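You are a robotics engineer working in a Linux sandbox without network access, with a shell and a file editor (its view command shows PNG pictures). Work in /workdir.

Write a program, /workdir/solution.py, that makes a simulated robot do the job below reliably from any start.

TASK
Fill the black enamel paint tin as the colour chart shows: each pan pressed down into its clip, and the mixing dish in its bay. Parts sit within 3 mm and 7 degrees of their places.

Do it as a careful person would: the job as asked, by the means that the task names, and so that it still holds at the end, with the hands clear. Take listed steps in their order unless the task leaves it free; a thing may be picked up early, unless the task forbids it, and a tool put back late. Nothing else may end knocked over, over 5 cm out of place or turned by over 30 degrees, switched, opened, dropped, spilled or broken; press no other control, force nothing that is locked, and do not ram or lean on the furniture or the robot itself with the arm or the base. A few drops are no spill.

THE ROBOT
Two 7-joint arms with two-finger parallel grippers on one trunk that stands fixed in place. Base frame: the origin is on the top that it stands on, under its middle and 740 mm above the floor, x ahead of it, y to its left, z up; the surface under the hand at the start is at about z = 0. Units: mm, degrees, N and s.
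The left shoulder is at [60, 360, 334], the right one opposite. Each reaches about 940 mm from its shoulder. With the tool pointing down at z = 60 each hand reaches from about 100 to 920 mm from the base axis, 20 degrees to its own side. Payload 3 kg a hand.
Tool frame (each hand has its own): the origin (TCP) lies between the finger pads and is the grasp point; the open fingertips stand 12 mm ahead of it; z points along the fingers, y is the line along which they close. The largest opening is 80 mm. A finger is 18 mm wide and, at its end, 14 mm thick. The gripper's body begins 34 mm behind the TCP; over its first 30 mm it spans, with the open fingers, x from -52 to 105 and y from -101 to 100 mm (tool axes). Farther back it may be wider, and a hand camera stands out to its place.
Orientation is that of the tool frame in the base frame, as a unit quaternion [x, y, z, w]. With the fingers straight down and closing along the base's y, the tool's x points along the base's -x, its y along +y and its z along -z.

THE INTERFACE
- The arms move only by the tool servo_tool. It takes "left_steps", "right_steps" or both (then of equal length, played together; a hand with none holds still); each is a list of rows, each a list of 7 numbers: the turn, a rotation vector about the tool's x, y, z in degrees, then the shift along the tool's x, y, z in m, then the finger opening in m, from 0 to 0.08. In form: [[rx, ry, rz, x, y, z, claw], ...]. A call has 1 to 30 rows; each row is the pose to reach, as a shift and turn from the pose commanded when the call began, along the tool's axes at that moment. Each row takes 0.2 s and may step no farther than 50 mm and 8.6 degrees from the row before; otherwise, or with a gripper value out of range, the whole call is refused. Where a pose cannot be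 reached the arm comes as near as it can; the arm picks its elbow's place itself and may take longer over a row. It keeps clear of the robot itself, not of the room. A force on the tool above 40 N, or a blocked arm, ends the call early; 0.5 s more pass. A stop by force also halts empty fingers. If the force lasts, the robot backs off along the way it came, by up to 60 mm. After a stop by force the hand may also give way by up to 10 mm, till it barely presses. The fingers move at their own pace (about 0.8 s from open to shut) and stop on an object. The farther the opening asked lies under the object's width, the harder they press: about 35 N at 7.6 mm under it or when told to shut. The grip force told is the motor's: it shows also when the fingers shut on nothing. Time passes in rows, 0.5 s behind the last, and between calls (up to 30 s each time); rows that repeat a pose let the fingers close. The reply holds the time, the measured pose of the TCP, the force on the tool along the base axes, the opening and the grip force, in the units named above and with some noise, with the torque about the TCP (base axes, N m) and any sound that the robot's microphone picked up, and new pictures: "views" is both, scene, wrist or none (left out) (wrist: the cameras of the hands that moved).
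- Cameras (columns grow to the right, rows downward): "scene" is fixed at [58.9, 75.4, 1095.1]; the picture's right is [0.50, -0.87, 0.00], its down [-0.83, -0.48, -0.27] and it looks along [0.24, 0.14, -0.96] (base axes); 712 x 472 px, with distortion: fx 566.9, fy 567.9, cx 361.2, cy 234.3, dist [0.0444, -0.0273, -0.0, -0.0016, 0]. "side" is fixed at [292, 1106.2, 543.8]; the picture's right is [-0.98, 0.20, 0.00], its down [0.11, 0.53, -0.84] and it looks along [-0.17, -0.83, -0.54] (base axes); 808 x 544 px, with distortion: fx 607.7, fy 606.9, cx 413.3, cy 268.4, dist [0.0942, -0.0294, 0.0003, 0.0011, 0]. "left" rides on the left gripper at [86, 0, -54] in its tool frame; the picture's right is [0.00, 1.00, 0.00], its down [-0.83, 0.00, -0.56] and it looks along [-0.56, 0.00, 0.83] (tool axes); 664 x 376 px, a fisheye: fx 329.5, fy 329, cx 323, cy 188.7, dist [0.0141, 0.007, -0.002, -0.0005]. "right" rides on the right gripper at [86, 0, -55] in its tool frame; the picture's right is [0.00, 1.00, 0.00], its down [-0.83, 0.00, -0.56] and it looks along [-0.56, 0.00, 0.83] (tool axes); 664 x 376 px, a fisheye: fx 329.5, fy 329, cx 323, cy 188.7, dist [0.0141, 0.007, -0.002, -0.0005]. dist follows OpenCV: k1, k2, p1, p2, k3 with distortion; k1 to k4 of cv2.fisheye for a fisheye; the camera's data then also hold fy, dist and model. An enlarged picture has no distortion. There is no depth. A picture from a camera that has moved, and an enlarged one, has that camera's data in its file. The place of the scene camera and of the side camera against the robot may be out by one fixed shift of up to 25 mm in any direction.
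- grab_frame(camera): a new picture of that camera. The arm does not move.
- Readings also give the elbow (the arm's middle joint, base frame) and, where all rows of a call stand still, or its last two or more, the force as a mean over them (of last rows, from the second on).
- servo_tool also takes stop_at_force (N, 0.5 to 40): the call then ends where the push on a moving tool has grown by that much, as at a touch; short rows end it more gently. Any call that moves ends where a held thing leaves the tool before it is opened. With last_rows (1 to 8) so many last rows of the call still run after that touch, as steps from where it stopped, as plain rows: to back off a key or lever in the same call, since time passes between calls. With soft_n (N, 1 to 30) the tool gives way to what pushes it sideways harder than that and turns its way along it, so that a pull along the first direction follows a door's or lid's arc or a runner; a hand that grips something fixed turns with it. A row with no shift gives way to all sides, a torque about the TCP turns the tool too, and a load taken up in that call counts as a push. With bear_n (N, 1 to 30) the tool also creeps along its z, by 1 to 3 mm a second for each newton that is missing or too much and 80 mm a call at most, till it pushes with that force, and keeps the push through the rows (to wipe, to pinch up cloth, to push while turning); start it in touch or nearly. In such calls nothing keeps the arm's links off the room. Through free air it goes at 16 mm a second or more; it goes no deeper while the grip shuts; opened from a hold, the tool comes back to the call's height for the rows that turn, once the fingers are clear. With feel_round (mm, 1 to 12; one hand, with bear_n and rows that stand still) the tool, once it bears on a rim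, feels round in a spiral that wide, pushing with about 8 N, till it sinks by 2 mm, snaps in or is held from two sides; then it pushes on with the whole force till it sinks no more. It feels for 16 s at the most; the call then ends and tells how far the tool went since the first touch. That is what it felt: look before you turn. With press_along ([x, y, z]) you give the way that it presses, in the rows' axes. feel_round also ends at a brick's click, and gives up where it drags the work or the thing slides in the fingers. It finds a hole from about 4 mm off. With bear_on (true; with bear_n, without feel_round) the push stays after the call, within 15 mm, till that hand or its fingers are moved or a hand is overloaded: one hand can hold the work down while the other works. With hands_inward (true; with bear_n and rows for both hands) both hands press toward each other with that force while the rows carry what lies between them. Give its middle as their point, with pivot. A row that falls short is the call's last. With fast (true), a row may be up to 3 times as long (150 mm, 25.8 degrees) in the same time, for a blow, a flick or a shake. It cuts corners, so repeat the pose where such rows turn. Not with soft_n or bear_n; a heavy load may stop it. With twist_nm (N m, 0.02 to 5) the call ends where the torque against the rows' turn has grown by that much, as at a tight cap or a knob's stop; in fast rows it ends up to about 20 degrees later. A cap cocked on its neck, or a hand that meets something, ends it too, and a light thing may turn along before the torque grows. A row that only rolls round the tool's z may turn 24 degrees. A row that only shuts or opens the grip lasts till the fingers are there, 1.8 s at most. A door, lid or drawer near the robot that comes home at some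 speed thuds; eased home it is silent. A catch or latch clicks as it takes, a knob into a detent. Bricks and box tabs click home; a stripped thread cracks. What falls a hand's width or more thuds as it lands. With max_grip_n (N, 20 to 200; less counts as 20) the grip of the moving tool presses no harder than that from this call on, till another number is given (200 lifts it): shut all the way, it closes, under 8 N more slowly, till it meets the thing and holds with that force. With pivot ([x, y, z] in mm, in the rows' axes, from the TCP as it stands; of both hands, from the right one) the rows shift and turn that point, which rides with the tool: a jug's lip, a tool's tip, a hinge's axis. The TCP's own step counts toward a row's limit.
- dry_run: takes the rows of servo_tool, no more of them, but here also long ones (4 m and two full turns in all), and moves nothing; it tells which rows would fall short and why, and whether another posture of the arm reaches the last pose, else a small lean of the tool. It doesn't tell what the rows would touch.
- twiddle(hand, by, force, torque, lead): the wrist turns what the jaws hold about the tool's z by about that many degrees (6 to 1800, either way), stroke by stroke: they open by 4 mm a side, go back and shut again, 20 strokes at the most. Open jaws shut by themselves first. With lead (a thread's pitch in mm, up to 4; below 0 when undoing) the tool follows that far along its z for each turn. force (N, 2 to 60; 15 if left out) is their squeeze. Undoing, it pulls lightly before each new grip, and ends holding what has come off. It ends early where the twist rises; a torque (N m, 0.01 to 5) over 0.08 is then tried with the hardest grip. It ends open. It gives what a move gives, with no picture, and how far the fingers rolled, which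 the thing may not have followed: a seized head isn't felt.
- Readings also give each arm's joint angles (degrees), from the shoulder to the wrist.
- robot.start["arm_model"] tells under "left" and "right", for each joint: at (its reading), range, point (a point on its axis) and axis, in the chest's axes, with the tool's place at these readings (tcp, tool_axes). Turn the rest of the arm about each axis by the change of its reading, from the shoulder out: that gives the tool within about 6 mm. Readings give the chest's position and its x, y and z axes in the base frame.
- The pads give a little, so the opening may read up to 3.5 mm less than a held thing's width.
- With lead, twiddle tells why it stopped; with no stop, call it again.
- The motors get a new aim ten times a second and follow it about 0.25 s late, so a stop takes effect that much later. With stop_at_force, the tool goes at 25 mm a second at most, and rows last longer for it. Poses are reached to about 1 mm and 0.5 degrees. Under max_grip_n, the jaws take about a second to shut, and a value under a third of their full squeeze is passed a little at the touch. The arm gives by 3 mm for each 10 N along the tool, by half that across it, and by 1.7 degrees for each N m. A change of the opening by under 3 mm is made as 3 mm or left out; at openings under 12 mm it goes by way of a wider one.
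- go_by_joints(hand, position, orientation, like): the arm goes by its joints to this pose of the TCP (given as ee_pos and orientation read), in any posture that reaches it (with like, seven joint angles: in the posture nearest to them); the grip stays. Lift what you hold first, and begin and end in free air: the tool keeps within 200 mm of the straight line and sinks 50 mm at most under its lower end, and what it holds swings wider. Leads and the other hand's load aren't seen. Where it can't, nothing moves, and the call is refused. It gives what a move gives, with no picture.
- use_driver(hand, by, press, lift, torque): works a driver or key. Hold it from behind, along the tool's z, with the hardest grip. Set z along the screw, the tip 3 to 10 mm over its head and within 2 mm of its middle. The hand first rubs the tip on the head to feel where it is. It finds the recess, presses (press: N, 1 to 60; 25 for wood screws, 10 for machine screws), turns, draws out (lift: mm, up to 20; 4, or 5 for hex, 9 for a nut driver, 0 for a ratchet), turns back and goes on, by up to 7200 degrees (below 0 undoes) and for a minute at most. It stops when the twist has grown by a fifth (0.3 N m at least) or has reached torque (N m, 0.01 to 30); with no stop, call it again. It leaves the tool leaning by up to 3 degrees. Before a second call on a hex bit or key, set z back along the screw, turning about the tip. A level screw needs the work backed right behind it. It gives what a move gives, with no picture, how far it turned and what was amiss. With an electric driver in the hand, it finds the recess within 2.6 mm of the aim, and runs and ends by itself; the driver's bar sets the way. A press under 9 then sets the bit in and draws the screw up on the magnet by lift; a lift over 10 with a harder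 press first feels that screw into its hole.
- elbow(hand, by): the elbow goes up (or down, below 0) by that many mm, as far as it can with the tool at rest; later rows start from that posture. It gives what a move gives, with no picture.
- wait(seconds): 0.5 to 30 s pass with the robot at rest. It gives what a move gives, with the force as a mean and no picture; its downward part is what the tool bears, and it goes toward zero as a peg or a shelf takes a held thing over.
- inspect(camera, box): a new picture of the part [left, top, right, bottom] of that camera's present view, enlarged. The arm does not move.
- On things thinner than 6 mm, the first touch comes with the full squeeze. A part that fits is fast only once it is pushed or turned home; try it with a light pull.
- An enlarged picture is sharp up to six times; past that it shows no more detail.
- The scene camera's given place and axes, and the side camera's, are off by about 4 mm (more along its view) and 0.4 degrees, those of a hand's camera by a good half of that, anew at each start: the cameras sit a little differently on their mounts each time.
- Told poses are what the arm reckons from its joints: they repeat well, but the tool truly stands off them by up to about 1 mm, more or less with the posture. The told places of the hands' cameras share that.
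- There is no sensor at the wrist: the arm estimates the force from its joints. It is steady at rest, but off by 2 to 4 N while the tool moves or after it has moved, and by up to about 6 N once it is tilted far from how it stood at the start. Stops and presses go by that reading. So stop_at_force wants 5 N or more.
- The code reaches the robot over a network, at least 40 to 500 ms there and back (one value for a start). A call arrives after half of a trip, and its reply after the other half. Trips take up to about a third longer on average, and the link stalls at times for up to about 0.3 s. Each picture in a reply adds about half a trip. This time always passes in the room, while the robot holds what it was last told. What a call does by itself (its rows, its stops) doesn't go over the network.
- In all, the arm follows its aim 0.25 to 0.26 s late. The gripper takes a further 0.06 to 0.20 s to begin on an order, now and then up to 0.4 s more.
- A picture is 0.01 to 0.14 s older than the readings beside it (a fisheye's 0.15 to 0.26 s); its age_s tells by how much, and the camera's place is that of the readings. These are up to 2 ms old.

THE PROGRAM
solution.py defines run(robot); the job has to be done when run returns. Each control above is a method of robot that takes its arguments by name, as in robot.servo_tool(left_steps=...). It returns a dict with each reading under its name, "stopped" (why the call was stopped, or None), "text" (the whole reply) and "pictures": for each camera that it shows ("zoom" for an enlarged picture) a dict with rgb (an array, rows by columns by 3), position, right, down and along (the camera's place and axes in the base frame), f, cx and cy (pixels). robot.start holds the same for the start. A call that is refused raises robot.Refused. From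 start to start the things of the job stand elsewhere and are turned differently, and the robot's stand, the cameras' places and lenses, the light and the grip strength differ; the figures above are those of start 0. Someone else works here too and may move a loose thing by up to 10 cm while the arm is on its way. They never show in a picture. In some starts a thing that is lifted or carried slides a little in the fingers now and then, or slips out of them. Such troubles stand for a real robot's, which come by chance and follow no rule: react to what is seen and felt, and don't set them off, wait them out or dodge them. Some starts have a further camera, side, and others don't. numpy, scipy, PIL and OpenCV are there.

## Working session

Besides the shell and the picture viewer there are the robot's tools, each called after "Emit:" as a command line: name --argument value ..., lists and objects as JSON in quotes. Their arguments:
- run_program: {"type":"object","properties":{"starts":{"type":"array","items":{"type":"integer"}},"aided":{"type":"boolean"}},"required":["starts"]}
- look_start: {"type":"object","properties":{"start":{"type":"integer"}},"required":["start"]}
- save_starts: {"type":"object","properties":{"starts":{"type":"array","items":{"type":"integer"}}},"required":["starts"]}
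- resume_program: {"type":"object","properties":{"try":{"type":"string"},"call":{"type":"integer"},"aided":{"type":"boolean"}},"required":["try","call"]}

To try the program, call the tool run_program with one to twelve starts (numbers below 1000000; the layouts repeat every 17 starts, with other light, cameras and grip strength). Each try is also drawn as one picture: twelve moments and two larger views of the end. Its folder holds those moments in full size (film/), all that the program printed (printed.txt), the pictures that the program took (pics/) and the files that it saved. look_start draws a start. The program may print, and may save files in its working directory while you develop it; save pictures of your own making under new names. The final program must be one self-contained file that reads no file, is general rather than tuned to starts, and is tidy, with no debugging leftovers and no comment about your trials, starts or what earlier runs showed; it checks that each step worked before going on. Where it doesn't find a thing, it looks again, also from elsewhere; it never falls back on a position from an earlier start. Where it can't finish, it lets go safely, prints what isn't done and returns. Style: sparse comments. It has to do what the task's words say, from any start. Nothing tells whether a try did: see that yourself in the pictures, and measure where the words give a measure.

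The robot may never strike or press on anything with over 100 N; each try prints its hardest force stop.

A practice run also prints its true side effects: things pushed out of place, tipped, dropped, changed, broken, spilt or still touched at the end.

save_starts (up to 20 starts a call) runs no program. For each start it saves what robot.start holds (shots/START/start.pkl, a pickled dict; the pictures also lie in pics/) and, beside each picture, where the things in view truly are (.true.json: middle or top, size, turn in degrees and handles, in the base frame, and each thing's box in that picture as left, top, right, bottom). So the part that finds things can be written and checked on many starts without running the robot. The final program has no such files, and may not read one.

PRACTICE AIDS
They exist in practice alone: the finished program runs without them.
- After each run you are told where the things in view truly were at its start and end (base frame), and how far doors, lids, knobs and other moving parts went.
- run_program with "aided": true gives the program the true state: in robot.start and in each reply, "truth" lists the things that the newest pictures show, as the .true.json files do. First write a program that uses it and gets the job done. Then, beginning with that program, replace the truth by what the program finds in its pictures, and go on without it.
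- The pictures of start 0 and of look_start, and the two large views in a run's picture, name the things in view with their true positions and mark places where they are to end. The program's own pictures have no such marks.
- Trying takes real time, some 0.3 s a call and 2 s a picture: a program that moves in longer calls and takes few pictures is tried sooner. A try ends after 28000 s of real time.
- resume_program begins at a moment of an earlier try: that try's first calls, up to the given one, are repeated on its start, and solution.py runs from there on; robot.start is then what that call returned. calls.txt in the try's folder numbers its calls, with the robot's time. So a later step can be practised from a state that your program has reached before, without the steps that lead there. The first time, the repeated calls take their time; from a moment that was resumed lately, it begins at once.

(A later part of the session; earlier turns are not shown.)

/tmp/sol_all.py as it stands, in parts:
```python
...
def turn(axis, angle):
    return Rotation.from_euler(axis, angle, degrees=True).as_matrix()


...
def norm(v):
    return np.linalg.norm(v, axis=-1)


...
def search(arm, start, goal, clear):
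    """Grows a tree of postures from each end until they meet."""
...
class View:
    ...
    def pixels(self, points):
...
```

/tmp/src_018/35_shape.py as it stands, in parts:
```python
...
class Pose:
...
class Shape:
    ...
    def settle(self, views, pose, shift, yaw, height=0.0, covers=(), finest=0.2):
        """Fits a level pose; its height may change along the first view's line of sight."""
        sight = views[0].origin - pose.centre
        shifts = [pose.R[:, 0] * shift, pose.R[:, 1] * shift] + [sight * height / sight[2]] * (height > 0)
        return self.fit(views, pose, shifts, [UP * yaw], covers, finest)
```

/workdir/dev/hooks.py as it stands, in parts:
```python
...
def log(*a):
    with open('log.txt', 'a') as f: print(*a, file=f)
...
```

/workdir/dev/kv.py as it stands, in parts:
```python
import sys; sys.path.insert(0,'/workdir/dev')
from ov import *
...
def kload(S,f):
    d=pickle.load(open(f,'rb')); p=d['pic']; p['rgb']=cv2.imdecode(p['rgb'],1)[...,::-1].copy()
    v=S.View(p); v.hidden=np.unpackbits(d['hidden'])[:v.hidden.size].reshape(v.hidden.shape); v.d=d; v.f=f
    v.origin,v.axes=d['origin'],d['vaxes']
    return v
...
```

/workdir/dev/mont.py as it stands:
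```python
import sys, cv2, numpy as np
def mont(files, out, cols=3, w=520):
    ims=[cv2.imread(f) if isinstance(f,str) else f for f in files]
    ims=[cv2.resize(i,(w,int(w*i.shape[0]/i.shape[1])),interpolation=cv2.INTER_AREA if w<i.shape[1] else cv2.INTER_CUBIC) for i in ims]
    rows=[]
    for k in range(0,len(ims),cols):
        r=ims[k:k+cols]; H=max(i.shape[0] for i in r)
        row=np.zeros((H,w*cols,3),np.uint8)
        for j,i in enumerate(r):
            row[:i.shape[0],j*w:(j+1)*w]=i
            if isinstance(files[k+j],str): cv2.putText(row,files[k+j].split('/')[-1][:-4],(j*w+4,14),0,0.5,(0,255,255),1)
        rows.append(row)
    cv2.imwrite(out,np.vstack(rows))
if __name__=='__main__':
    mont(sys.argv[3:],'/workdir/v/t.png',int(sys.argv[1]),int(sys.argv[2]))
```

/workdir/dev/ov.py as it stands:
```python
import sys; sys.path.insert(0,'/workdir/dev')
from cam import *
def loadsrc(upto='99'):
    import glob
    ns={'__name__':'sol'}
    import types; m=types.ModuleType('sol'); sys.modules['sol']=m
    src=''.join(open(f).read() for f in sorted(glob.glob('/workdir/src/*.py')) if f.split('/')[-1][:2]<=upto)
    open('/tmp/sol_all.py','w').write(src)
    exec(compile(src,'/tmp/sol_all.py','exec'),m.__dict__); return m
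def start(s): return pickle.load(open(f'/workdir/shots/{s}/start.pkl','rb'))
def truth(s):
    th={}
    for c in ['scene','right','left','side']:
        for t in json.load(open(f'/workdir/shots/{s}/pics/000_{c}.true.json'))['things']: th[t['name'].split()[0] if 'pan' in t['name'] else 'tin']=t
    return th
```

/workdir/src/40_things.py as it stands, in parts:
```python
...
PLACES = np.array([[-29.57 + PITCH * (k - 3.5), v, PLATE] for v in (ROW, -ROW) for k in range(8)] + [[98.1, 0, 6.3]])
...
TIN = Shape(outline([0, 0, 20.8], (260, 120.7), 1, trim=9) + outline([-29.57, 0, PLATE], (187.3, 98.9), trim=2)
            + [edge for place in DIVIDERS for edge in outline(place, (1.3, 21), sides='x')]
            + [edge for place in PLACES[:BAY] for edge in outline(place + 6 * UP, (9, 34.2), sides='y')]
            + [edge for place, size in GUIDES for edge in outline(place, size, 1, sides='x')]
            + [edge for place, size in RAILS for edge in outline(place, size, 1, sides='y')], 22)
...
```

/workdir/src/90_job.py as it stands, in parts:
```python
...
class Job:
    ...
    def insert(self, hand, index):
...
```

View /workdir/v/t.png

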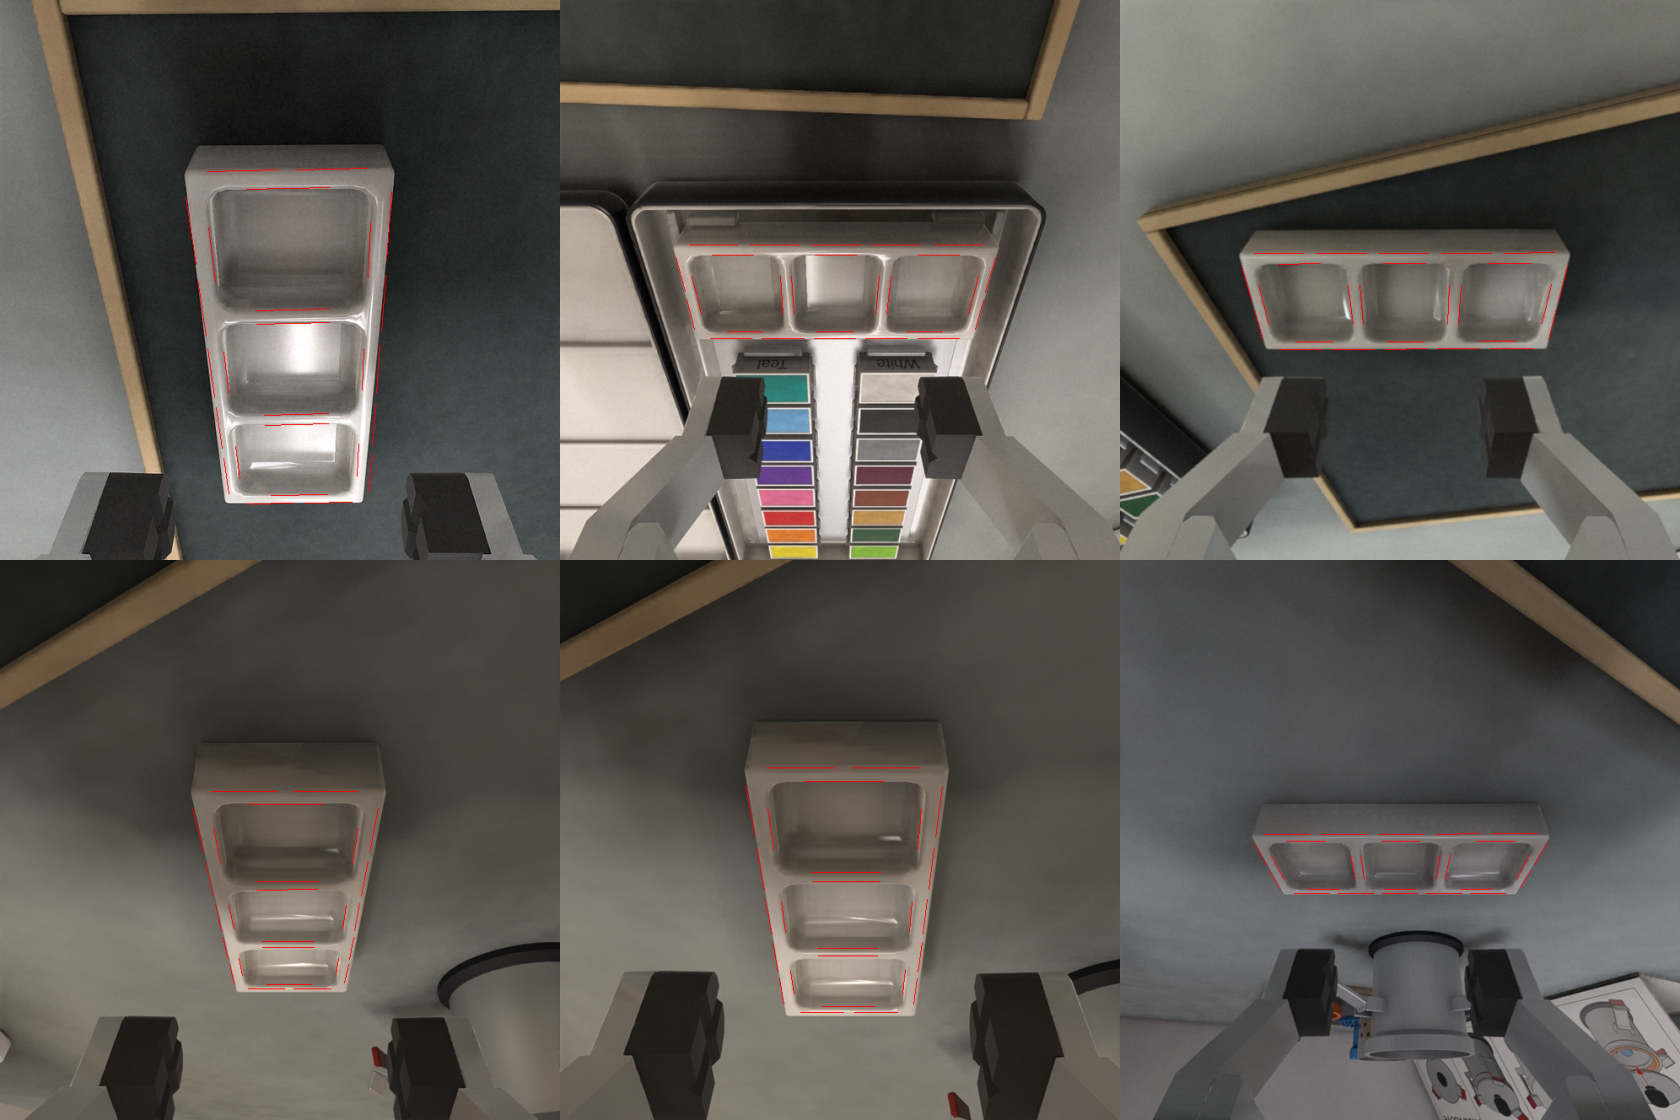

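```bash
cd /workdir; sed -n 505,535p runs/021_start30/log.txt | grep picture;  sed -n 563,594p runs/021_start30/log.txt | grep picture; python3 dev/kv.py 021_start30 3 560 "[72,76,84,97,104,111]"
```

```text
picture 97 right zoom
picture 98 right zoom
picture 99 right zoom
picture 100 right zoom
picture 103 right zoom
picture 104 right zoom
picture 105 right zoom
picture 106 right zoom
```

View /workdir/v/t.png

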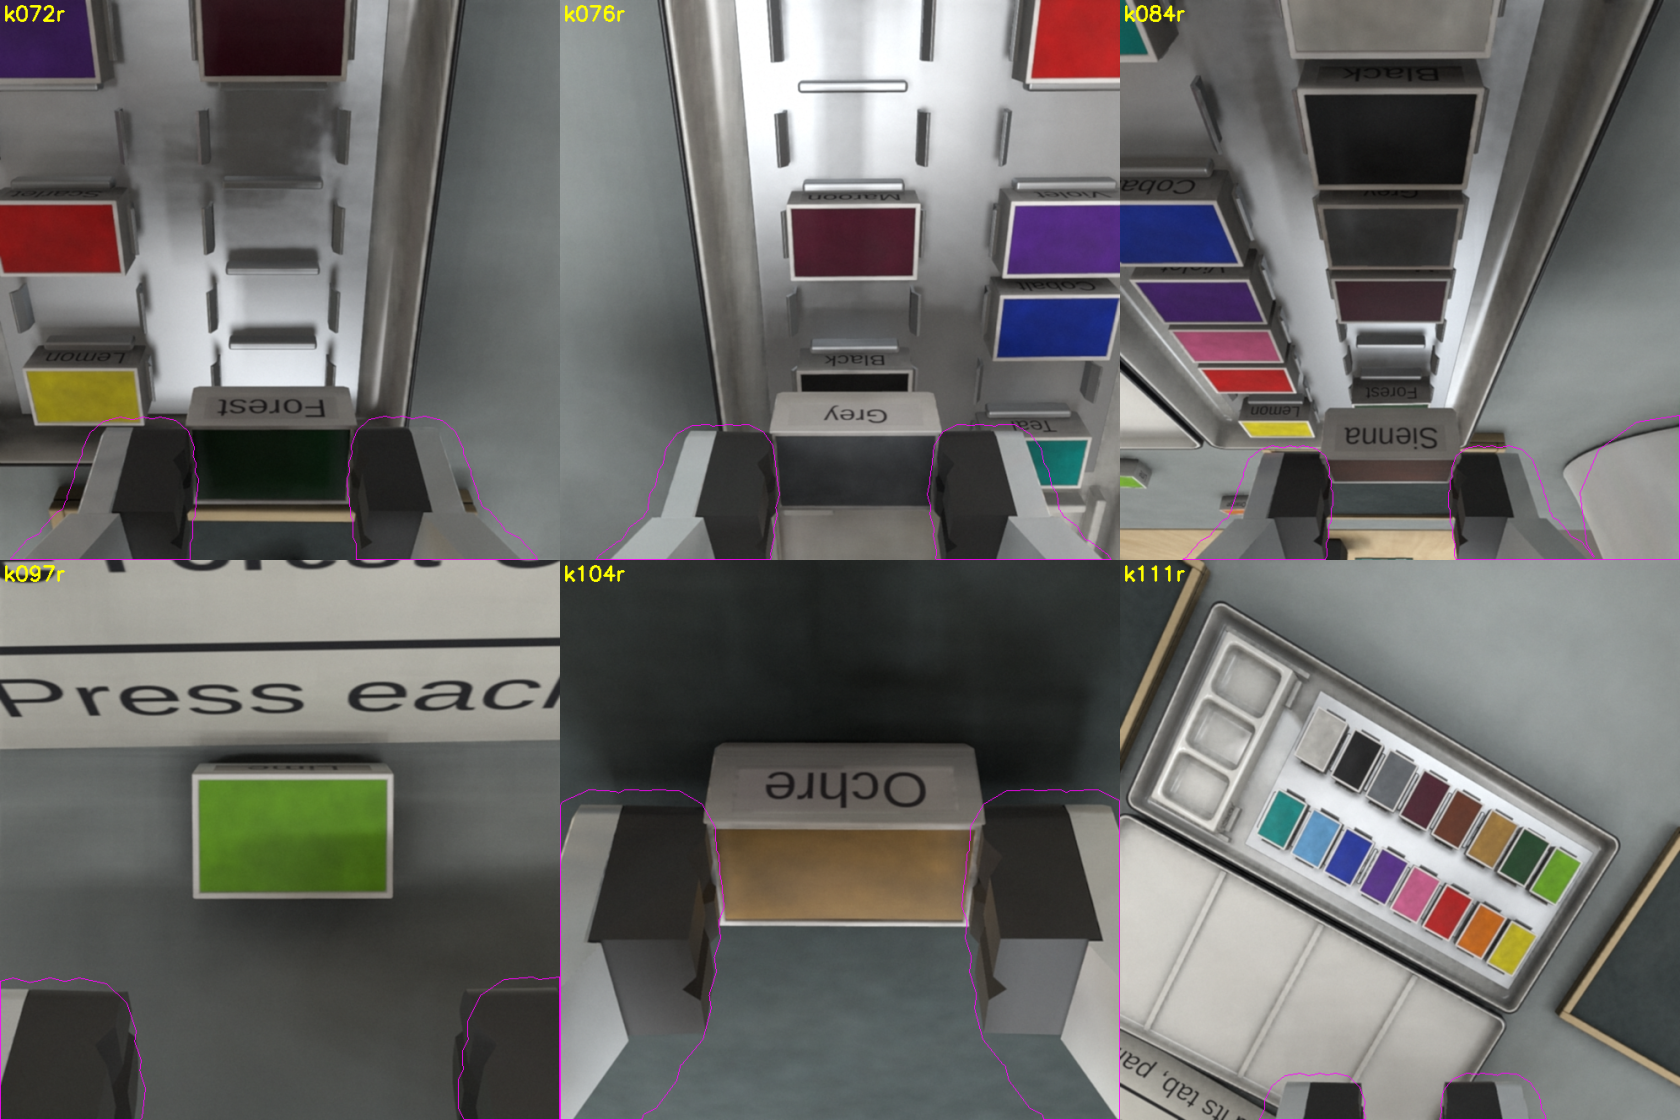

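```bash
cd /workdir; sed -n '520,535p;578,593p' runs/021_start30/log.txt | cut -c1-150; cat > /tmp/h.py <<'EOF'
import sys; sys.path.insert(0,'/workdir/dev')
from kv import *
S=loadsrc('80'); np.set_printoptions(suppress=True,linewidth=200)
ims=[]
tin=S.Pose(np.array([279.6,147.9,0]),S.turn('z',-89.6))
for k in (80,84,88,100,106,109):
    v=kload(S,f'/workdir/runs/021_start30/k{k:03d}.pkl'); t=S.TIN.settle([v],tin,3,1.5,0,(),0.1)[0]
    im=v.rgb.copy()
    for i in (8,9,10):
        p=S.Pose(t(S.PLACES[i]),t.R); c=v.pixels(p([[x,y,12] for x,y in ((-9.5,-15),(9.5,-15),(9.5,15),(-9.5,15))])); cv2.polylines(im,[c.round().astype(np.int32)],True,(255,0,0),1)
    cv2.putText(im,str(k),(5,25),0,1,(255,255,0),2); ims.append(im[...,::-1])
mont(ims,'/workdir/v/t.png',3,560)
EOF
python3 /tmp/h.py
```

```text
    638.5 r [394.2 298.3  94.3] w 28.9 q 58 44 5 94 -21 24 -142 F [1.0, 0.8, -1.3]  
    640.4 r [253.3 237.9  68.5] w 28.9 q 47 38 18 124 -27 -8 -182 F [2.7, 0.9, 0.0]  
picture 99 right zoom
held 0.0 0.69 0.69 
picture 100 right zoom
tin [279.59 148.51   0.  ] -89.42 18 0.75
    642.8 r [253.5 252.8  47.3] w 28.9 q 50 42 16 119 -27 -8 -182 F [3.1, -0.6, -1.6]  
    646.8 r [253.8 252.9  30.4] w 28.9 q 52 44 14 118 -28 -10 -181 F [4.5, -0.7, 2.7] stopped in row 17 (right hand): the force on the tool changed by
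seat 8 [0.33 0.01 0.53]
    650.7 r [253.7 253.2  29.6] w 29.1 q 52 45 14 118 -28 -10 -181 F [1.3, -6.8, 23.7]  
seat 26 [ 0.23  0.31 -0.27]
    652.1 r [253.7 253.1  29.6] w 29.0 q 52 45 14 118 -28 -10 -181 F [3.2, 1.3, 2.2]  
    653.7 r [253.6 252.7  29.6] w 35.0 q 51 45 14 118 -28 -10 -181 F [3.9, -1.6, 1.0]  
    655.0 r [253.6 253.2  41.7] w 35.0 q 50 43 15 119 -29 -9 -181 F [3.5, 0.9, -3.1]  
    655.8 r [253.9 252.9  43.8] w 35.0 q 50 43 15 119 -29 -8 -181 F [2.3, 1.8, -3.0]  
    657.1 r [253.7 237.1  68. ] w 35.0 q 47 38 18 123 -30 -8 -180 F [4.3, -2.8, -3.1]  
    723.8 r [261.1 389.3  67.5] w 29.0 q 50 73 47 56 -49 67 2 F [1.4, 1.4, 0.5]  
    726.0 r [392.5 380.  103.4] w 29.0 q 61 58 9 65 -22 44 -4 F [0.8, -1.1, -1.5]  
    728.3 r [254.4 211.3  69.4] w 29.0 q 69 32 1 115 -1 32 -18 F [0.1, 0.2, 0.9]  
picture 105 right zoom
held 0.0 0.76 0.76 
picture 106 right zoom
tin [280.01 147.65   0.  ] -89.45 30 0.59
    730.6 r [254.9 210.3  44.1] w 29.0 q 69 35 1 114 -1 30 -18 F [2.0, 0.2, -1.4]  
    734.6 r [254.  210.1  27.2] w 29.0 q 69 37 1 113 -2 28 -18 F [0.5, 1.5, 0.6] stopped in row 17 (right hand): the force on the tool changed by as m
seat 8 [-0.35 -0.48  0.2 ]
    738.5 r [254.  210.7  26.4] w 29.0 q 69 38 1 113 -2 28 -17 F [-0.2, -1.8, 0.8] stopped in row 15 (right hand): the force on the tool changed by as
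seat 26 [-0.35  0.12 -0.6 ]
    739.6 r [254.6 209.8  26.5] w 35.0 q 69 38 1 113 -2 28 -18 F [0.7, -0.4, -0.1]  
    740.9 r [254.8 210.3  38. ] w 35.0 q 69 36 1 114 -2 29 -18 F [0.8, 0.3, -1.3]  
    741.7 r [254.7 210.2  40.3] w 35.0 q 69 36 1 114 -2 29 -18 F [0.4, -0.2, -1.5]  
    742.9 r [254.9 210.1  68.5] w 35.0 q 68 32 2 115 -2 32 -18 F [1.6, -1.5, -2.9]  
```

View /workdir/v/t.png

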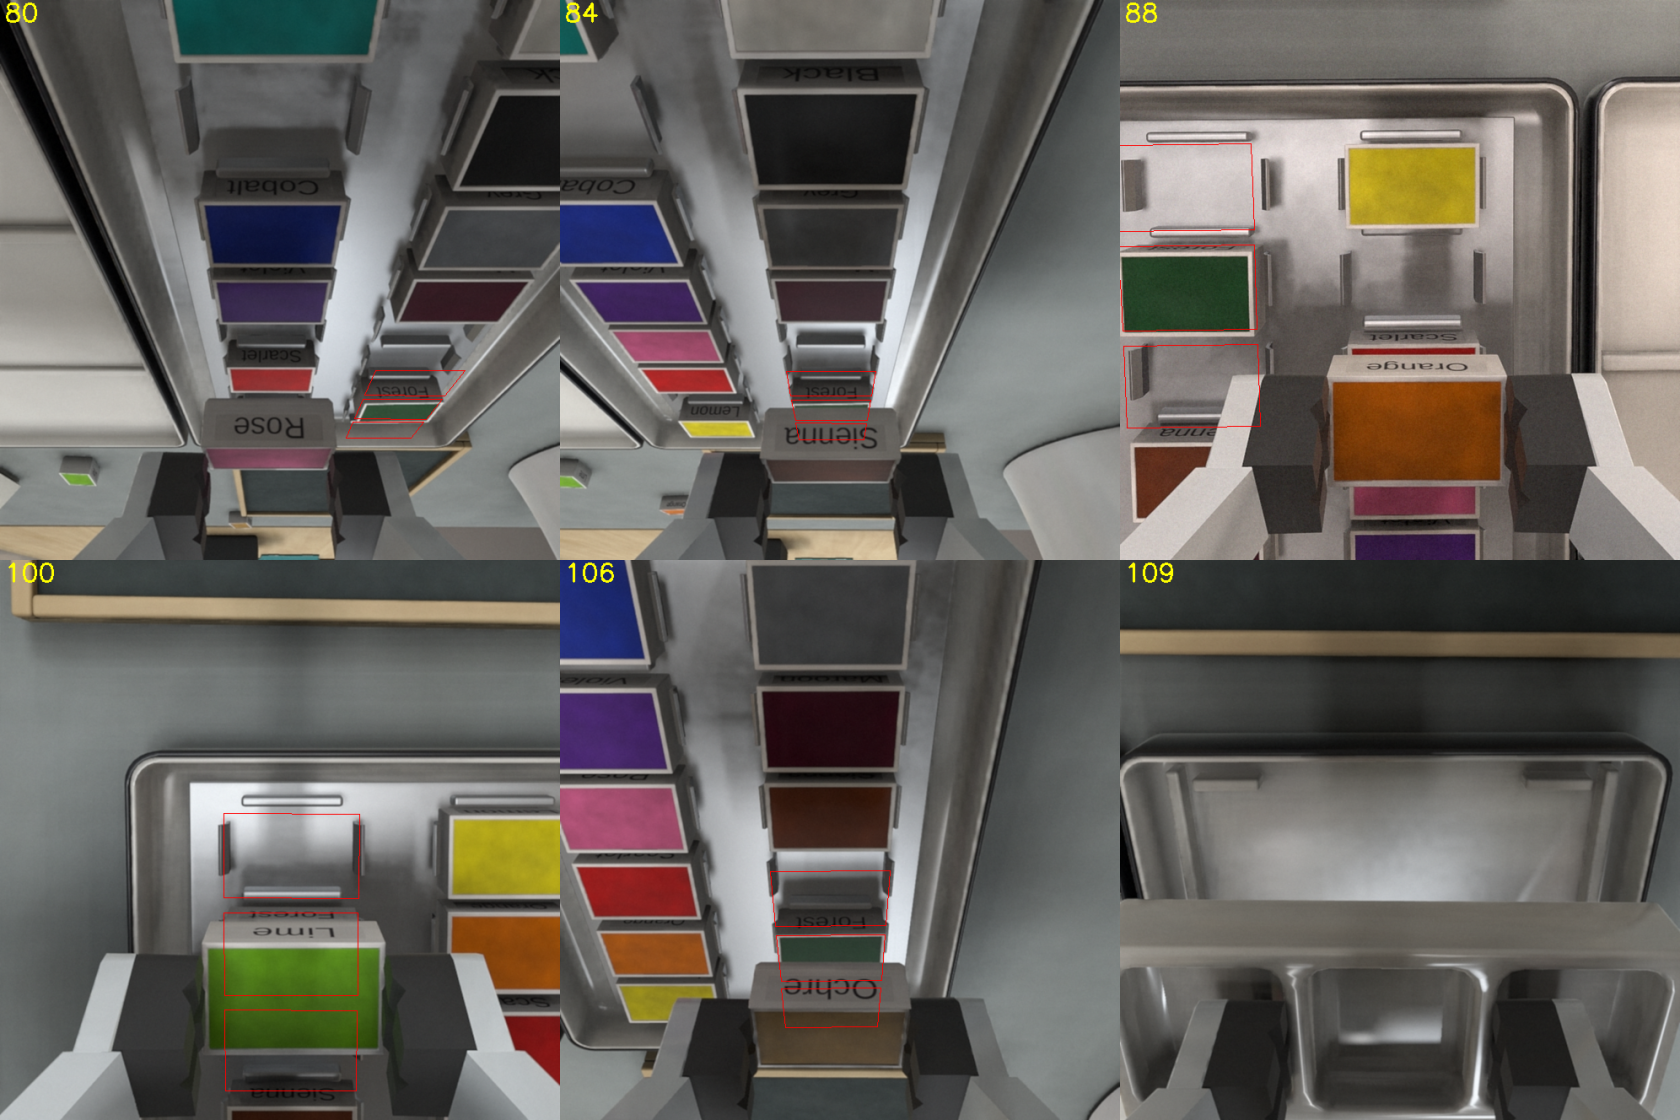

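```bash
cd /workdir; p(){ echo "--- $1"; sed -n "$2p" runs/021_start$1/log.txt | sed -E 's/ q [-0-9 ]+F/ F/; s/stopped in row/row/; s/the force on the tool//' | cut -c1-150; }; p 48 548,625; p 43 208,262
```

```text
--- 48
    644.8 l [345.5 517.8 110.8] w 28.9 F [-1.0, -1.9, 0.2]  
refused left [ -58.   16.   10.  162. -135.  -19. -169.] from [ -38.   -2.   -6.  163. -110.    0. -175.] 1
    645.9 l [304.3 462.5  76.8] w 28.9 F [-2.8, -0.6, 0.1]  
    647.1 l [257.7 403.4  69.3] w 28.9 F [-2.2, -0.5, -1.4]  
picture 99 left zoom
held 2.75 0.68 -0.01 SLID
picture 100 left zoom
tin [293.66 357.11   0.  ] -77.23 20 0.66
    649.1 l [260.7 391.4  49.2] w 28.9 F [-1.5, -0.5, -0.8]  
    652.6 l [260.3 390.9  35.4] w 28.9 F [-1.5, -1.2, 0.9] row 15 (left hand):  changed by as much as was asked; the commanded pose now lies on the ro
seat 8 [ 0.08 -0.37  3.31]
    656.8 l [260.  391.5  30.1] w 28.9 F [-2.0, -0.3, 1.3] row 18 (left hand):  changed by as much as was asked; the commanded pose now lies on the ro
seat 26 [-0.22  0.23 -1.99]
    657.8 l [260.  391.3  29.8] w 35.1 F [0.3, -2.3, -1.2]  
    658.9 l [260.  391.8  41.6] w 35.1 F [-1.6, -3.2, -0.3]  
    659.9 l [260.  391.8  41.6] w 15.9 F [-1.6, -3.2, -0.3]  
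    660.6 l [261.  388.   41.6] w 15.9 F [-1.4, -1.6, -1.1]  
    664.2 l [260.9 388.2  36.7] w 15.9 F [-0.6, 1.1, 1.9] row 15 (left hand):  changed by as much as was asked; the commanded pose now lies on the row
press 24 [-0.14  0.53  2.16]
    667.5 l [260.8 388.2  36.7] w 15.9 F [-0.1, 0.3, 2.0] row 14 (left hand):  changed by as much as was asked; the commanded pose now lies on the row
press 33 [-0.24  0.53  2.16]
    668.5 l [260.8 388.3  41.2] w 15.9 F [-0.6, -0.6, -2.1]  
TROUBLE the part is not down in its place
    669.9 l [260.3 389.   54.6] w 15.9 F [-1.1, -1.3, -2.0]  
    671.2 l [257.9 398.9  89.5] w 15.9 F [-1.7, -1.4, -1.1]  
    674.2 l [412.3 551.8 189.8] w 15.9 F [-1.2, -0.3, -2.3]  
    676.9 l [302.  375.6 285.5] w 15.9 F [-0.2, -1.0, -1.1]  
picture 101 left whole
picture 102 left zoom
find tin 0.66 [291.9 357.8   1.4]
   old 296 0.63 new 296 0.63
== stage 11 right Grasp(spin=0, lean=-20, shift=0, depth=5.2) 14 [260.  392.2  10. ] [140. 210.   0.]
    680.4 r [ 367.3 -359.7  642.4] w 35.1 F [1.2, 1.4, 0.0]  
    682.6 l [367.1 359.9 642.1] w 15.9 F [-1.4, -1.3, -0.8]  
    685.2 r [521.5  91.5 318. ] w 35.1 F [1.6, -0.8, 2.4]  
    687.2 r [263.2 382.3  71.2] w 35.1 F [1.9, 0.4, -1.6]  
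picture 103 right zoom
sight [260.  392.2  10. ] [260.83 393.28  10.37] 102.1 20 0.35
TROUBLE the part is not where it was
    690.5 r [331.7 353.3 225.9] w 35.1 F [1.1, 1.3, -0.9]  
picture 104 right whole
picture 105 right zoom
find tin 0.61 [293.4 359.    0.9]
   old 293 0.65 new 293 0.65
== stage 11 right Grasp(spin=180, lean=20, shift=0, depth=5.2) 17 [260.5 393.   10. ] [280. 130.   0.]
    697.4 r [326.1 354.2 111.8] w 35.1 F [0.8, 1.0, -0.3]  
    701.4 r [262.7 382.9  71.5] w 35.1 F [0.5, 0.5, -0.8]  
picture 106 right zoom
sight [260.5 393.   10. ] [259.75 396.08  16.51] 102.6 20 0.67
    703.1 r [259.8 398.   52.8] w 35.1 F [0.0, 0.2, -0.7]  
    705.2 r [260.  398.4  41.1] w 35.1 F [-0.3, 1.0, -0.3]  
there [ 0.18  0.73 -0.24]
    706.2 r [259.9 398.4  41.1] w 22.1 F [0.6, 0.8, -0.8]  
    707.2 r [259.9 398.4  41.1] w 34.3 F [0.8, 0.9, -0.9]  
TROUBLE the fingers did not close on the part
    708.5 r [260.7 398.4  54.5] w 34.3 F [0.4, 1.6, -1.9]  
    709.9 r [262.3 388.2  89.2] w 34.3 F [1.2, 0.2, -0.3]  
    714.3 r [307.8 371.  116.8] w 34.3 F [1.5, 0.0, 0.1]  
    718.4 r [295.2 384.9 225.8] w 34.3 F [2.0, 0.3, -1.1]  
picture 107 right whole
picture 108 right zoom
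find tin 0.59 [292.6 359.4   1. ]
   old 274 0.66 new 274 0.65
== stage 11 right Grasp(spin=180, lean=40, shift=0, depth=5.2) 25 [260.  392.8  10. ] [140. 210.   0.]
    724.6 r [348.6 362.4 113.6] w 34.3 F [1.2, 1.4, 0.6]  
    728.1 r [306.  369.4  92.9] w 34.3 F [0.9, 0.4, -1.2]  
    729.9 r [264.2 372.9  66.7] w 34.3 F [2.8, 0.8, -0.4]  
picture 109 right zoom
sight [260.  392.8  10. ] [259.6  393.28   8.88] 102.6 20 0.68
    731.7 r [260.1 392.   42.3] w 34.3 F [2.9, 0.1, -1.0]  
    733.7 r [260.5 391.8  30.1] w 34.3 F [1.2, 1.2, 0.2]  
there [ 0.55  0.08 -0.33]
    735.2 r [260.1 391.7  30.2] w 29.4 F [1.1, 1.1, 0.0]  
picture 110 right zoom
    736.7 r [260.1 391.7  44. ] w 29.4 F [1.4, 0.3, -2.1]  
    737.8 r [263.8 372.5  64.7] w 29.4 F [0.8, 0.9, -1.6]  
    742.3 r [457.9 300.3 157.4] w 29.4 F [0.2, -0.1, -1.1]  
    745.8 r [161.7 210.2  57.3] w 29.4 F [2.0, 1.0, 0.6]  
--- 43
picture 55 right zoom
held 0.0 0.62 0.62 
picture 56 right zoom
tin [309.34 264.69   0.  ] -90.34 44 0.65
    287.0 r [284.8 350.3  44.4] w 28.9 F [-0.1, 0.0, 0.0]  
    291.5 r [285.1 350.7  27.7] w 28.9 F [0.2, -0.6, 0.7] row 18 (right hand):  changed by as much as was asked; the commanded pose now lies on the ro
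seat 8 [0.3  0.29 0.7 ]
    295.5 r [285.2 351.3  27.6] w 28.9 F [-2.9, -8.9, 22.0]  
seat 26 [0.4  0.89 0.6 ]
    297.2 r [285.  350.4  28. ] w 28.9 F [0.6, -0.4, -0.7]  
    298.9 r [285.  350.4  27.9] w 34.9 F [0.0, -0.2, -0.8]  
    300.3 r [285.5 350.3  39.4] w 34.9 F [-0.1, -0.2, -1.5]  
    301.4 r [285.4 350.4  39.3] w 16.0 F [0.0, -0.2, -1.4]  
    302.4 r [285.4 350.4  39.3] w 16.0 F [-0.1, -0.1, -1.4]  
    307.8 r [285.3 350.7  33. ] w 16.0 F [-0.2, -1.2, 1.1] row 23 (right hand):  changed by as much as was asked; the commanded pose now lies on the r
press 24 [0.5  0.29 0.8 ]
    312.6 r [285.4 351.1  33. ] w 16.0 F [0.1, -2.4, 1.5] row 20 (right hand):  changed by as much as was asked; the commanded pose now lies on the ro
press 33 [0.6  0.69 0.8 ]
    313.8 r [285.  350.7  39.5] w 16.0 F [-0.2, -0.7, -1.0]  
TROUBLE the part is not down in its place
    315.5 r [285.7 351.1  53.6] w 16.0 F [-0.7, 0.2, -1.6]  
    317.0 r [284.8 350.6  89.1] w 16.0 F [-0.5, -0.1, -0.6]  
    320.1 r [346.  305.9 225.3] w 16.0 F [-1.2, -0.1, -0.4]  
picture 57 right whole
picture 58 right zoom
find tin 0.62 [309.1 265.6   0.5]
   old 288 0.66 new 288 0.66
== stage 9 right Grasp(spin=270, lean=10, shift=0, depth=5.2) 7 [285.  351.3  10. ] [120. 170.   0.]
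    326.7 r [346.  305.9 225.3] w 23.0 F [-0.9, 0.1, -0.3]  
    328.9 r [291.5 351.8  72. ] w 23.0 F [-0.8, -0.6, -0.9]  
picture 59 right zoom
sight [285.  351.3  10. ] [284.56 351.25   8.19] 89.7 20 0.84
    331.5 r [285.  351.1  40.9] w 23.0 F [-0.5, 0.1, -1.1]  
    333.9 r [285.3 351.6  29. ] w 23.0 F [-1.0, -1.1, 0.8]  
there [0.39 0.37 0.12]
    335.0 r [285.4 351.6  29.1] w 18.0 F [-0.9, -1.6, 1.0]  
picture 60 right zoom
    337.0 r [285.2 351.2  43.1] w 18.0 F [-1.6, 0.3, -0.1]  
    338.4 r [290.6 351.1  70.7] w 18.0 F [0.0, -0.3, -0.6]  
    341.3 r [396.6 380.3 225.6] w 18.0 F [-0.8, -0.3, 0.2]  
    343.5 r [400.5 157.2 275.6] w 18.0 F [-0.5, 0.2, 0.3]  
    345.7 r [168.3 143.9 105.3] w 18.0 F [-1.1, -0.4, -1.0]  
    347.9 r [124.4 165.4  62. ] w 18.0 F [-0.6, 0.1, -1.1]  
    349.4 r [120.6 169.6  46.5] w 18.0 F [-1.9, -0.9, 0.4]  
    354.4 r [120.5 170.4  20.4] w 18.0 F [-1.4, -0.3, -0.1] row 21 (right hand):  changed by as much as was asked; the commanded pose now lies on the 
    355.6 r [120.5 170.4  20.4] w 24.0 F [-1.2, -0.5, -0.7]  
    357.2 r [120.3 169.1  32.1] w 24.0 F [-1.2, -0.3, -1.6]  
    358.1 r [120.6 169.4  34.6] w 24.0 F [-0.6, 0.1, -1.1]  
    359.6 r [124.1 165.6  61.6] w 24.0 F [-1.2, -0.7, -1.0]  
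== direct 9 right Grasp(spin=180, lean=10, shift=0, depth=5.2) 16 [120.1 170.8   0. ]
    361.0 r [124.  165.8  61.4] w 34.0 F [-1.3, -0.9, -1.0]  
    366.0 r [130.6 149.8  50.8] w 34.0 F [-0.3, -1.1, -0.3]  
    368.1 r [115.9 166.3  62.2] w 34.0 F [0.3, -1.3, -0.3]  
picture 61 right zoom
sight [120.1 170.8   0. ] [121.21 170.15  -0.22] 44.8 20 0.83
```

```bash
cd /workdir; cat > dev/ins3.py <<'EOF'
import sys,re,glob,numpy as np
np.set_printoptions(suppress=True,linewidth=220)
def vec(s): return np.array(s.split(),float)
rows=[]
for run in sys.argv[1].split(','):
  for f in sorted(glob.glob(f'/workdir/runs/{run}_start*/log.txt')):
    L=open(f).read().split('\n'); st=f.split('start')[1].split('/')[0]; cur=None
    for i,l in enumerate(L):
        if l.startswith('=='):
            cur=dict(st=st,line=i+1,idx=int(l.split()[2]),kind=l.split()[1],lean=(re.search(r'lean=(-?\d+)',l) or [0,0])[1],held=[],seat=[],press=[],jump=None,tr=''); rows.append(cur)
        elif cur is None: continue
        elif l.startswith('held'): cur['held'].append(tuple(map(float,l.split()[1:4])))
        elif l.startswith('seat'):
            cur['seat'].append((int(l.split()[1]),vec(re.search(r'\[(.*)\]',l)[1])[2]))
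            if l.split()[1]=='26':
                p0=vec(re.search(r'\[(.*?)\]',L[i-1])[1])
                for m in L[i+1:i+4]:
                    if (w:=re.search(r' w (\S+)',m)) and float(w[1])>33: cur['jump']=(vec(re.search(r'\[(.*?)\]',m)[1])-p0).round(1); break
        elif l.startswith('press'): cur['press'].append(vec(re.search(r'\[(.*)\]',l)[1])[2])
        elif l.startswith('TROUBLE'): cur['tr']+=l[8:40]
if __name__=='__main__':
  for st in dict.fromkeys(r['st'] for r in rows):
    R=[r for r in rows if r['st']==st and r['seat'] and r['idx']<16]
    print(st,'s8',np.array([r['seat'][0][1] for r in R]).round(1)); print('   s26',np.array([r['seat'][-1][1] for r in R]).round(1),'P',np.array([r['press'][-1] for r in R if r['press']]).round(1), 'dish',[(r['seat'],r['press']) for r in rows if r['st']==st and r['idx']==16 and r['seat']])
  J=sorted([(round(float(np.linalg.norm(r['jump'][:2])),1),r['st'],r['idx']) for r in rows if r['jump'] is not None])[::-1]; print(J[:14])
  H=np.array([r['held'][0] for r in rows if r['held']]); print('like',np.percentile(H[:,1],[0,5,25,50]))
EOF
python3 dev/ins3.py 021 | sed 's/np.float64//g'
```

```text
18 s8 [ 1.   4.4  1.1 -0.2  3.2  2.5  0.   0.3  1.   1.   0.  -0.5  0.6 -0.3 -0.5 -0.4]
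   s26 [ 0.  -0.5 -1.1 -0.4 -2.  -2.1 -0.1 -0.1 -0.4  0.1 -1.  -0.8 -2.1 -0.8 -0.9 -0.6] P [-0.6 -0.5  0.  -0.5] dish [([(8, (0.02))], [])]
20 s8 [ 0.  -0.1  0.1  0.4  0.4 -0.2 -0.2  0.9  0.6  0.1  1.6 -0.2  0.2  0.5 -0.3  1.8]
   s26 [ 0.  -0.1  0.   0.3  0.3 -0.3 -0.4  0.4  0.6 -0.3 -0.1 -0.2  0.2  0.5 -0.4 -0.5] P [ 0.3  0.1 -0.2] dish [([(8, (-0.18))], [])]
27 s8 [ 0.1  0.2  0.3  2.6  0.2 -0.4 -0.  -0.5 -0.1  0.9  0.4  0.5  2.9  0.1  0.6  2.7]
   s26 [-0.2  0.1  0.1 -0.5 -0.1 -0.7 -0.2 -0.6 -0.1  0.4 -3.1 -1.1 -0.9 -0.4  0.3 -0.2] P [-0.1  0.   0.   0.1  0. ] dish [([(8, (-0.2))], [])]
30 s8 [ 2.3 -0.1  2.2 -0.4  0.  -0.   0.5  1.4  0.2  0.2  0.8  0.1  0.4  0.5  0.5  0.2]
   s26 [-0.6 -0.6 -0.4 -0.6 -0.5 -1.9 -2.  -0.4 -0.5 -0.6 -2.1 -0.4 -0.1  0.3 -0.3 -0.6] P [ 0.1 -0.2  0.3] dish [([(8, (2.22))], [(-0.38)])]
32 s8 [ 1.3  0.6 -0.3  2.4  0.4  0.   0.1  0.  -0.5  0.1  0.3  0.2  2.  -0.1  0.3 -0.4]
   s26 [-0.5 -0.2 -0.4 -0.6 -0.2 -0.4 -0.7 -0.5 -0.9 -0.3 -0.1 -0.3 -0.4 -0.4  0.1 -0.4] P [] dish [([(8, (0.42))], [(-0.38)])]
34 s8 [ 3.7  3.   0.5  0.2  0.   2.1 -0.1  2.7  1.6  0.4  0.4  2.   0.2  0.3  0.5  1. ]
   s26 [ 2.6  2.3  0.4  0.  -0.3  0.2 -0.3 -0.2 -0.3  0.1 -0.7  0.1  0.  -0.4  0.1  0. ] P [0.3 0.2 0. ] dish [([(8, (-0.1))], [])]
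41 s8 [-0.1 -0.1 -0.2 -0.2  0.3  2.7  0.   2.7  3.   0.5  0.2  0.   0.1  3.6  2.9  0.5]
   s26 [-0.2 -0.2 -0.3 -0.3  0.2  0.1 -0.1 -0.3  0.2  0.4  0.   0.  -0.   0.4  0.   0.4] P [-0.2 -0.2 -0.5 -0.3 -0.3] dish [([(8, (0.46))], [(-0.54)])]
43 s8 [-0.2  0.1  2.9  3.1  0.7  0.6  1.   2.6  0.5  0.4 -0.1  0.2 -0.5  0.2  2.3  2.7  0.1]
   s26 [-0.7  0.   0.2  0.3  0.6  0.6  0.   0.4  0.4  0.3 -0.1  0.2 -0.5 -0.1  0.5  0.   0.1] P [0.2 0.8 0.5 0.6 0.6 0.4] dish [([(8, (-0.7))], [])]
46 s8 [ 2.   3.3  0.3  2.6  2.9  0.5  2.7  0.3  3.9 -0.1  0.3 -0.1  0.   3.3  2.9]
   s26 [ 0.   0.3 -0.9 -0.1  0.  -0.3 -0.   0.3  3.9 -0.2  0.3 -0.5 -0.6  3.3  0.1] P [0.1 0.1 0.3] dish [([(8, (-0.5))], [])]
48 s8 [ 2.8  0.1  0.2  1.7 -0.2 -0.2  2.5  0.   2.4  0.1  0.5 -0.  -0.3 -0.5  3.3  1.8  1.4]
   s26 [ 0.1  0.   0.1  0.2 -0.2 -0.6 -0.4 -0.6 -0.2 -0.2 -0.4 -0.5 -0.4 -0.7 -2.  -0.1 -0.3] P [0.4 2.2] dish [([(8, (0.3))], [])]
53 s8 [ 0.7  0.4  0.8  1.9  0.3  0.   0.1  0.2  0.1  2.2  0.1 -0.1  0.3  0.   0.2 -0.2]
   s26 [ 0.   0.1 -0.3 -0.1  0.2  0.   0.1  0.1 -0.5 -0.3 -0.4 -0.1  0.1  0.   0.1 -0.9] P [] dish [([(8, (4.52)), (8, (5.02)), (8, (5.82)), (8, (0.42))], [(-0.68)])]
62 s8 [ 2.5  2.1  3.3  0.1 -0.1  1.5  0.2  0.6  0.2 -0.1  0.3 -0.1 -0.   0.1  0.  -0.3]
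   s26 [-0.2 -0.5  0.6  0.  -0.2 -0.2  0.1  0.6  0.  -0.1  0.2 -0.2 -0.  -0.1 -0.2 -0.4] P [ 0.   0.1  0.   0.  -0.1] dish [([(8, (-0.38))], [])]
[(2.0, '62', 3), (2.0, '30', 9), (1.7, '32', 13), (1.7, '30', 4), (1.7, '30', 1), (1.6, '32', 12), (1.6, '32', 10), (1.6, '32', 0), (1.6, '27', 6), (1.6, '27', 5), (1.5, '48', 5), (1.5, '46', 7), (1.5, '32', 8), (1.5, '18', 14)]
like [0.02  0.516 0.62  0.7  ]
```

```bash
cd /workdir; p(){ echo "--- $1"; sed -n "$2p" runs/021_start$1/log.txt | sed -E 's/ q [-0-9 ]+F/ F/; s/stopped in row/row/; s/the force on the tool//' | grep -v "^picture" | cut -c1-130; }; p 27 74,96; p 30 491,510; p 41 614,632; p 43 464,492; p 43 612,632
```

```text
--- 27
    101.6 r [478.8  -7.5 387.3] w 33.8 F [-1.0, -0.1, -0.2]  
    103.9 r [189.4 201.9  61.8] w 33.8 F [-0.7, 0.0, 1.1]  
sight [183.9 204.    0. ] [184.47 204.95  -0.16] 159.2 20 0.79
    106.0 r [185.  203.8  33. ] w 33.8 F [-0.5, -0.6, 0.3]  
    108.3 r [185.2 204.2  21. ] w 33.8 F [-0.7, -0.3, 1.5]  
there [ 0.32 -0.59  0.62]
    109.5 r [185.2 204.1  21. ] w 28.8 F [-0.7, -0.3, 1.7]  
    111.4 r [185.2 204.   34.8] w 28.8 F [-1.1, 0.1, 0.6]  
    113.4 r [189.4 203.5  61.5] w 28.8 F [-0.5, -0.3, 3.0]  
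    115.0 r [215.2 206.1  63. ] w 22.0 F [0.4, -0.1, 1.5] stopped (right hand): the held thing left the tool; the commanded pose i
TROUBLE the right arm was stopped: stopped (right hand): the held thing left the tool; the commanded pose is now the measured one
    116.6 r [275.8 162.2 225.7] w 22.0 F [-1.2, -0.2, 0.6]  
find tin 0.62 [295.4 259.3  -0.5]
   old 257 0.63 new 257 0.63
== direct 6 right Grasp(spin=180, lean=0, shift=0, depth=5.2) 4 [199.7 199.4   0. ]
    123.1 r [275.3 161.5 225.6] w 34.0 F [-1.3, -1.3, 0.1]  
    125.3 r [108.3  41.1  93.2] w 34.0 F [-2.5, 0.5, 0.4]  
    126.8 r [199.1 199.4  60.5] w 34.0 F [-1.3, -0.5, 0.8]  
--- 30
    601.1 l [434.4 373.1  32.3] w 35.0 F [0.4, 0.0, 0.0]  
    603.1 l [434.8 373.1  20.3] w 35.0 F [-0.5, -0.3, 1.3]  
there [ 0.32 -0.01 -0.08]
    604.2 l [434.8 373.1  20.3] w 29.1 F [-0.5, -0.4, 1.5]  
    605.8 l [434.3 373.   34.2] w 29.0 F [-1.2, -0.5, -0.6]  
    607.1 l [439.1 372.1  61.8] w 29.0 F [-0.6, -0.7, -0.1]  
    609.2 l [444.1 349.2 131.3] w 22.3 F [0.4, -1.0, -0.5] stopped (left hand): the held thing left the tool; the commanded pose i
TROUBLE the left arm was stopped: stopped (left hand): the held thing left the tool; the commanded pose is now the measured one
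    611.1 l [504.7 304.9 225.3] w 22.3 F [0.0, 0.3, 0.9]  
find tin 0.56 [280.3 147.7   0.1]
   old 151 0.6 new 151 0.6
== direct 8 right Grasp(spin=0, lean=30, shift=3, depth=5.2) 27 [480.3 342.    0. ]
    618.6 r [ 366.2 -359.3  642.4] w 35.0 F [1.8, 0.3, 0.1]  
    621.3 l [367.1 360.1 642.1] w 22.3 F [-0.2, -0.6, 0.7]  
    623.7 r [ 549.  -154.9  521.7] w 35.0 F [1.5, 0.3, -0.5]  
    626.2 r [511.2 153.2 315. ] w 35.0 F [2.2, -0.6, 1.2]  
    628.1 r [462.2 343.   61. ] w 35.0 F [0.5, -1.0, 2.0]  
--- 41
sight [ 273.7 -383.5    0. ] [ 275.88 -382.66   -0.65] 153.3 26 0.55
    824.6 l [ 287.  -359.4   36.5] w 43.7 F [-2.8, 0.0, -1.1]  
    827.1 l [ 287.3 -359.2   24.1] w 43.7 F [-2.2, -0.3, -0.9]  
there [-0.14  0.34 -0.28]
    828.8 l [ 287.6 -359.3   24.4] w 38.9 F [-2.0, -0.3, -1.2]  
    830.8 l [ 287.6 -359.1   38.1] w 38.9 F [-1.5, 0.2, -0.8]  
    832.2 l [ 290.1 -355.2   66.4] w 40.0 F [-1.4, 0.2, 0.1]  
    833.1 l [ 290.2 -355.3   65.8] w 32.2 F [-1.4, 0.5, 0.5] stopped (left hand): the held thing left the tool; the commanded pose
TROUBLE the left arm was stopped: stopped (left hand): the held thing left the tool; the commanded pose is now the measured one
    836.9 l [ 350.7 -343.3  226.2] w 32.2 F [-0.1, -0.6, -1.8]  
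find tin 0.21 [ 256.6 -233.2    2.7]
== direct 16 left Grasp(spin=0, lean=20, shift=0, depth=5.2) 25 [ 279.2 -371.4    0. ]
    843.7 l [ 350.8 -343.2  226. ] w 39.2 F [0.0, -0.6, -1.8]  
    850.4 l [ 386.3 -303.2  234.7] w 39.2 F [-1.5, -0.1, 1.7]  
    851.9 l [ 269.4 -367.4   65.2] w 39.2 F [0.4, 0.3, 0.7]  
--- 43
    626.4 l [315.6 509.2  62.7] w 34.9 F [-1.6, -0.2, -0.6]  
sight [294.9 506.8   6. ] [294.06 507.45   6.18] 6.5 20 0.93
    628.9 l [295.3 507.7  39.9] w 34.9 F [1.0, -1.0, 0.3]  
    631.3 l [295.6 507.7  27.4] w 34.9 F [-0.8, -0.3, 1.1]  
there [-0.03  0.07 -0.53]
    632.4 l [295.6 507.8  27.5] w 29.1 F [-0.8, -0.3, 1.2]  
    634.5 l [295.1 507.3  41.4] w 29.1 F [-0.1, 0.1, -1.6]  
    636.1 l [314.7 509.9  62.8] w 22.1 F [-0.9, 0.4, -1.7] row 3 (left hand): the held thing left the tool; the commanded pose is 
TROUBLE the left hand was stopped: row 3 (left hand): the held thing left the tool; the commanded pose is now the measured one
    637.9 l [349.5 553.1 225.5] w 22.1 F [0.3, 0.9, -1.7]  
find tin 0.45 [310.1 266.3   2.8]
   old 132 0.63 new 134 0.62
== direct 0 left Grasp(spin=0, lean=40, shift=0, depth=5.2) 20 [314.1 508.    6. ]
    645.8 l [349.7 553.1 225.4] w 34.2 F [0.3, 0.8, -1.6]  
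    647.7 l [334.3 513.6  62.9] w 34.2 F [-2.3, -0.3, -2.1]  
sight [314.1 508.    6. ] [317.27 504.01   5.91] 11.0 20 0.15
TROUBLE the part is not where it was
    650.0 l [383.5 521.7 225.6] w 34.2 F [-2.2, 0.1, -2.7]  
find tin 0.4 [310.9 265.9   2.7]
   old 136 0.7 new 136 0.7
sight [314.1 508.    6. ] [317.6  510.86   8.75] 12.3 20 0.15
== direct 0 left Grasp(spin=0, lean=40, shift=0, depth=5.2) 20 [280.2 557.9   6. ]
--- 43
sight [270. 679.   0.] [269.75 678.82  -0.2 ] 164.1 20 0.82
    808.3 l [269.3 679.5  34.5] w 35.0 F [-1.4, -0.3, 0.2]  
    810.5 l [269.8 679.4  22.1] w 35.0 F [-2.6, 0.3, 1.1]  
there [0.33 0.51 0.23]
    812.4 l [269.7 679.4  22.1] w 28.9 F [-2.7, 0.4, 1.1]  
    814.4 l [269.5 678.9  35.9] w 28.9 F [-1.6, -0.1, -0.7]  
    815.7 l [255.6 683.2  59.9] w 28.9 F [-1.3, 0.4, -2.5]  
    817.4 l [255.3 683.8 129.8] w 28.9 F [-0.5, 1.8, -1.6]  
    818.8 l [265.8 670.9 127.2] w 22.4 F [-1.9, 0.3, -1.1] stopped (left hand): the held thing left the tool; the commanded pose i
TROUBLE the left arm was stopped: stopped (left hand): the held thing left the tool; the commanded pose is now the measured one
    820.9 l [250.9 734.8 226.3] w 22.4 F [-2.3, 1.0, -0.4]  
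find tin 0.17 [341.3 791.3   1.5]
== direct 1 left Grasp(spin=0, lean=30, shift=3, depth=5.2) 29 [262.9 679.4   0. ]
    829.0 l [251.1 734.7 226. ] w 34.3 F [-2.3, 0.9, -0.3]  
    831.0 l [245.5 686.5  90.2] w 34.3 F [-0.8, 1.0, -0.2]  
    832.1 l [245.9 686.1  60.4] w 34.3 F [-1.1, 0.5, -0.5]  
sight [262.9 679.4   0. ] [262.24 679.47  -0.05] 159.9 20 0.83
```

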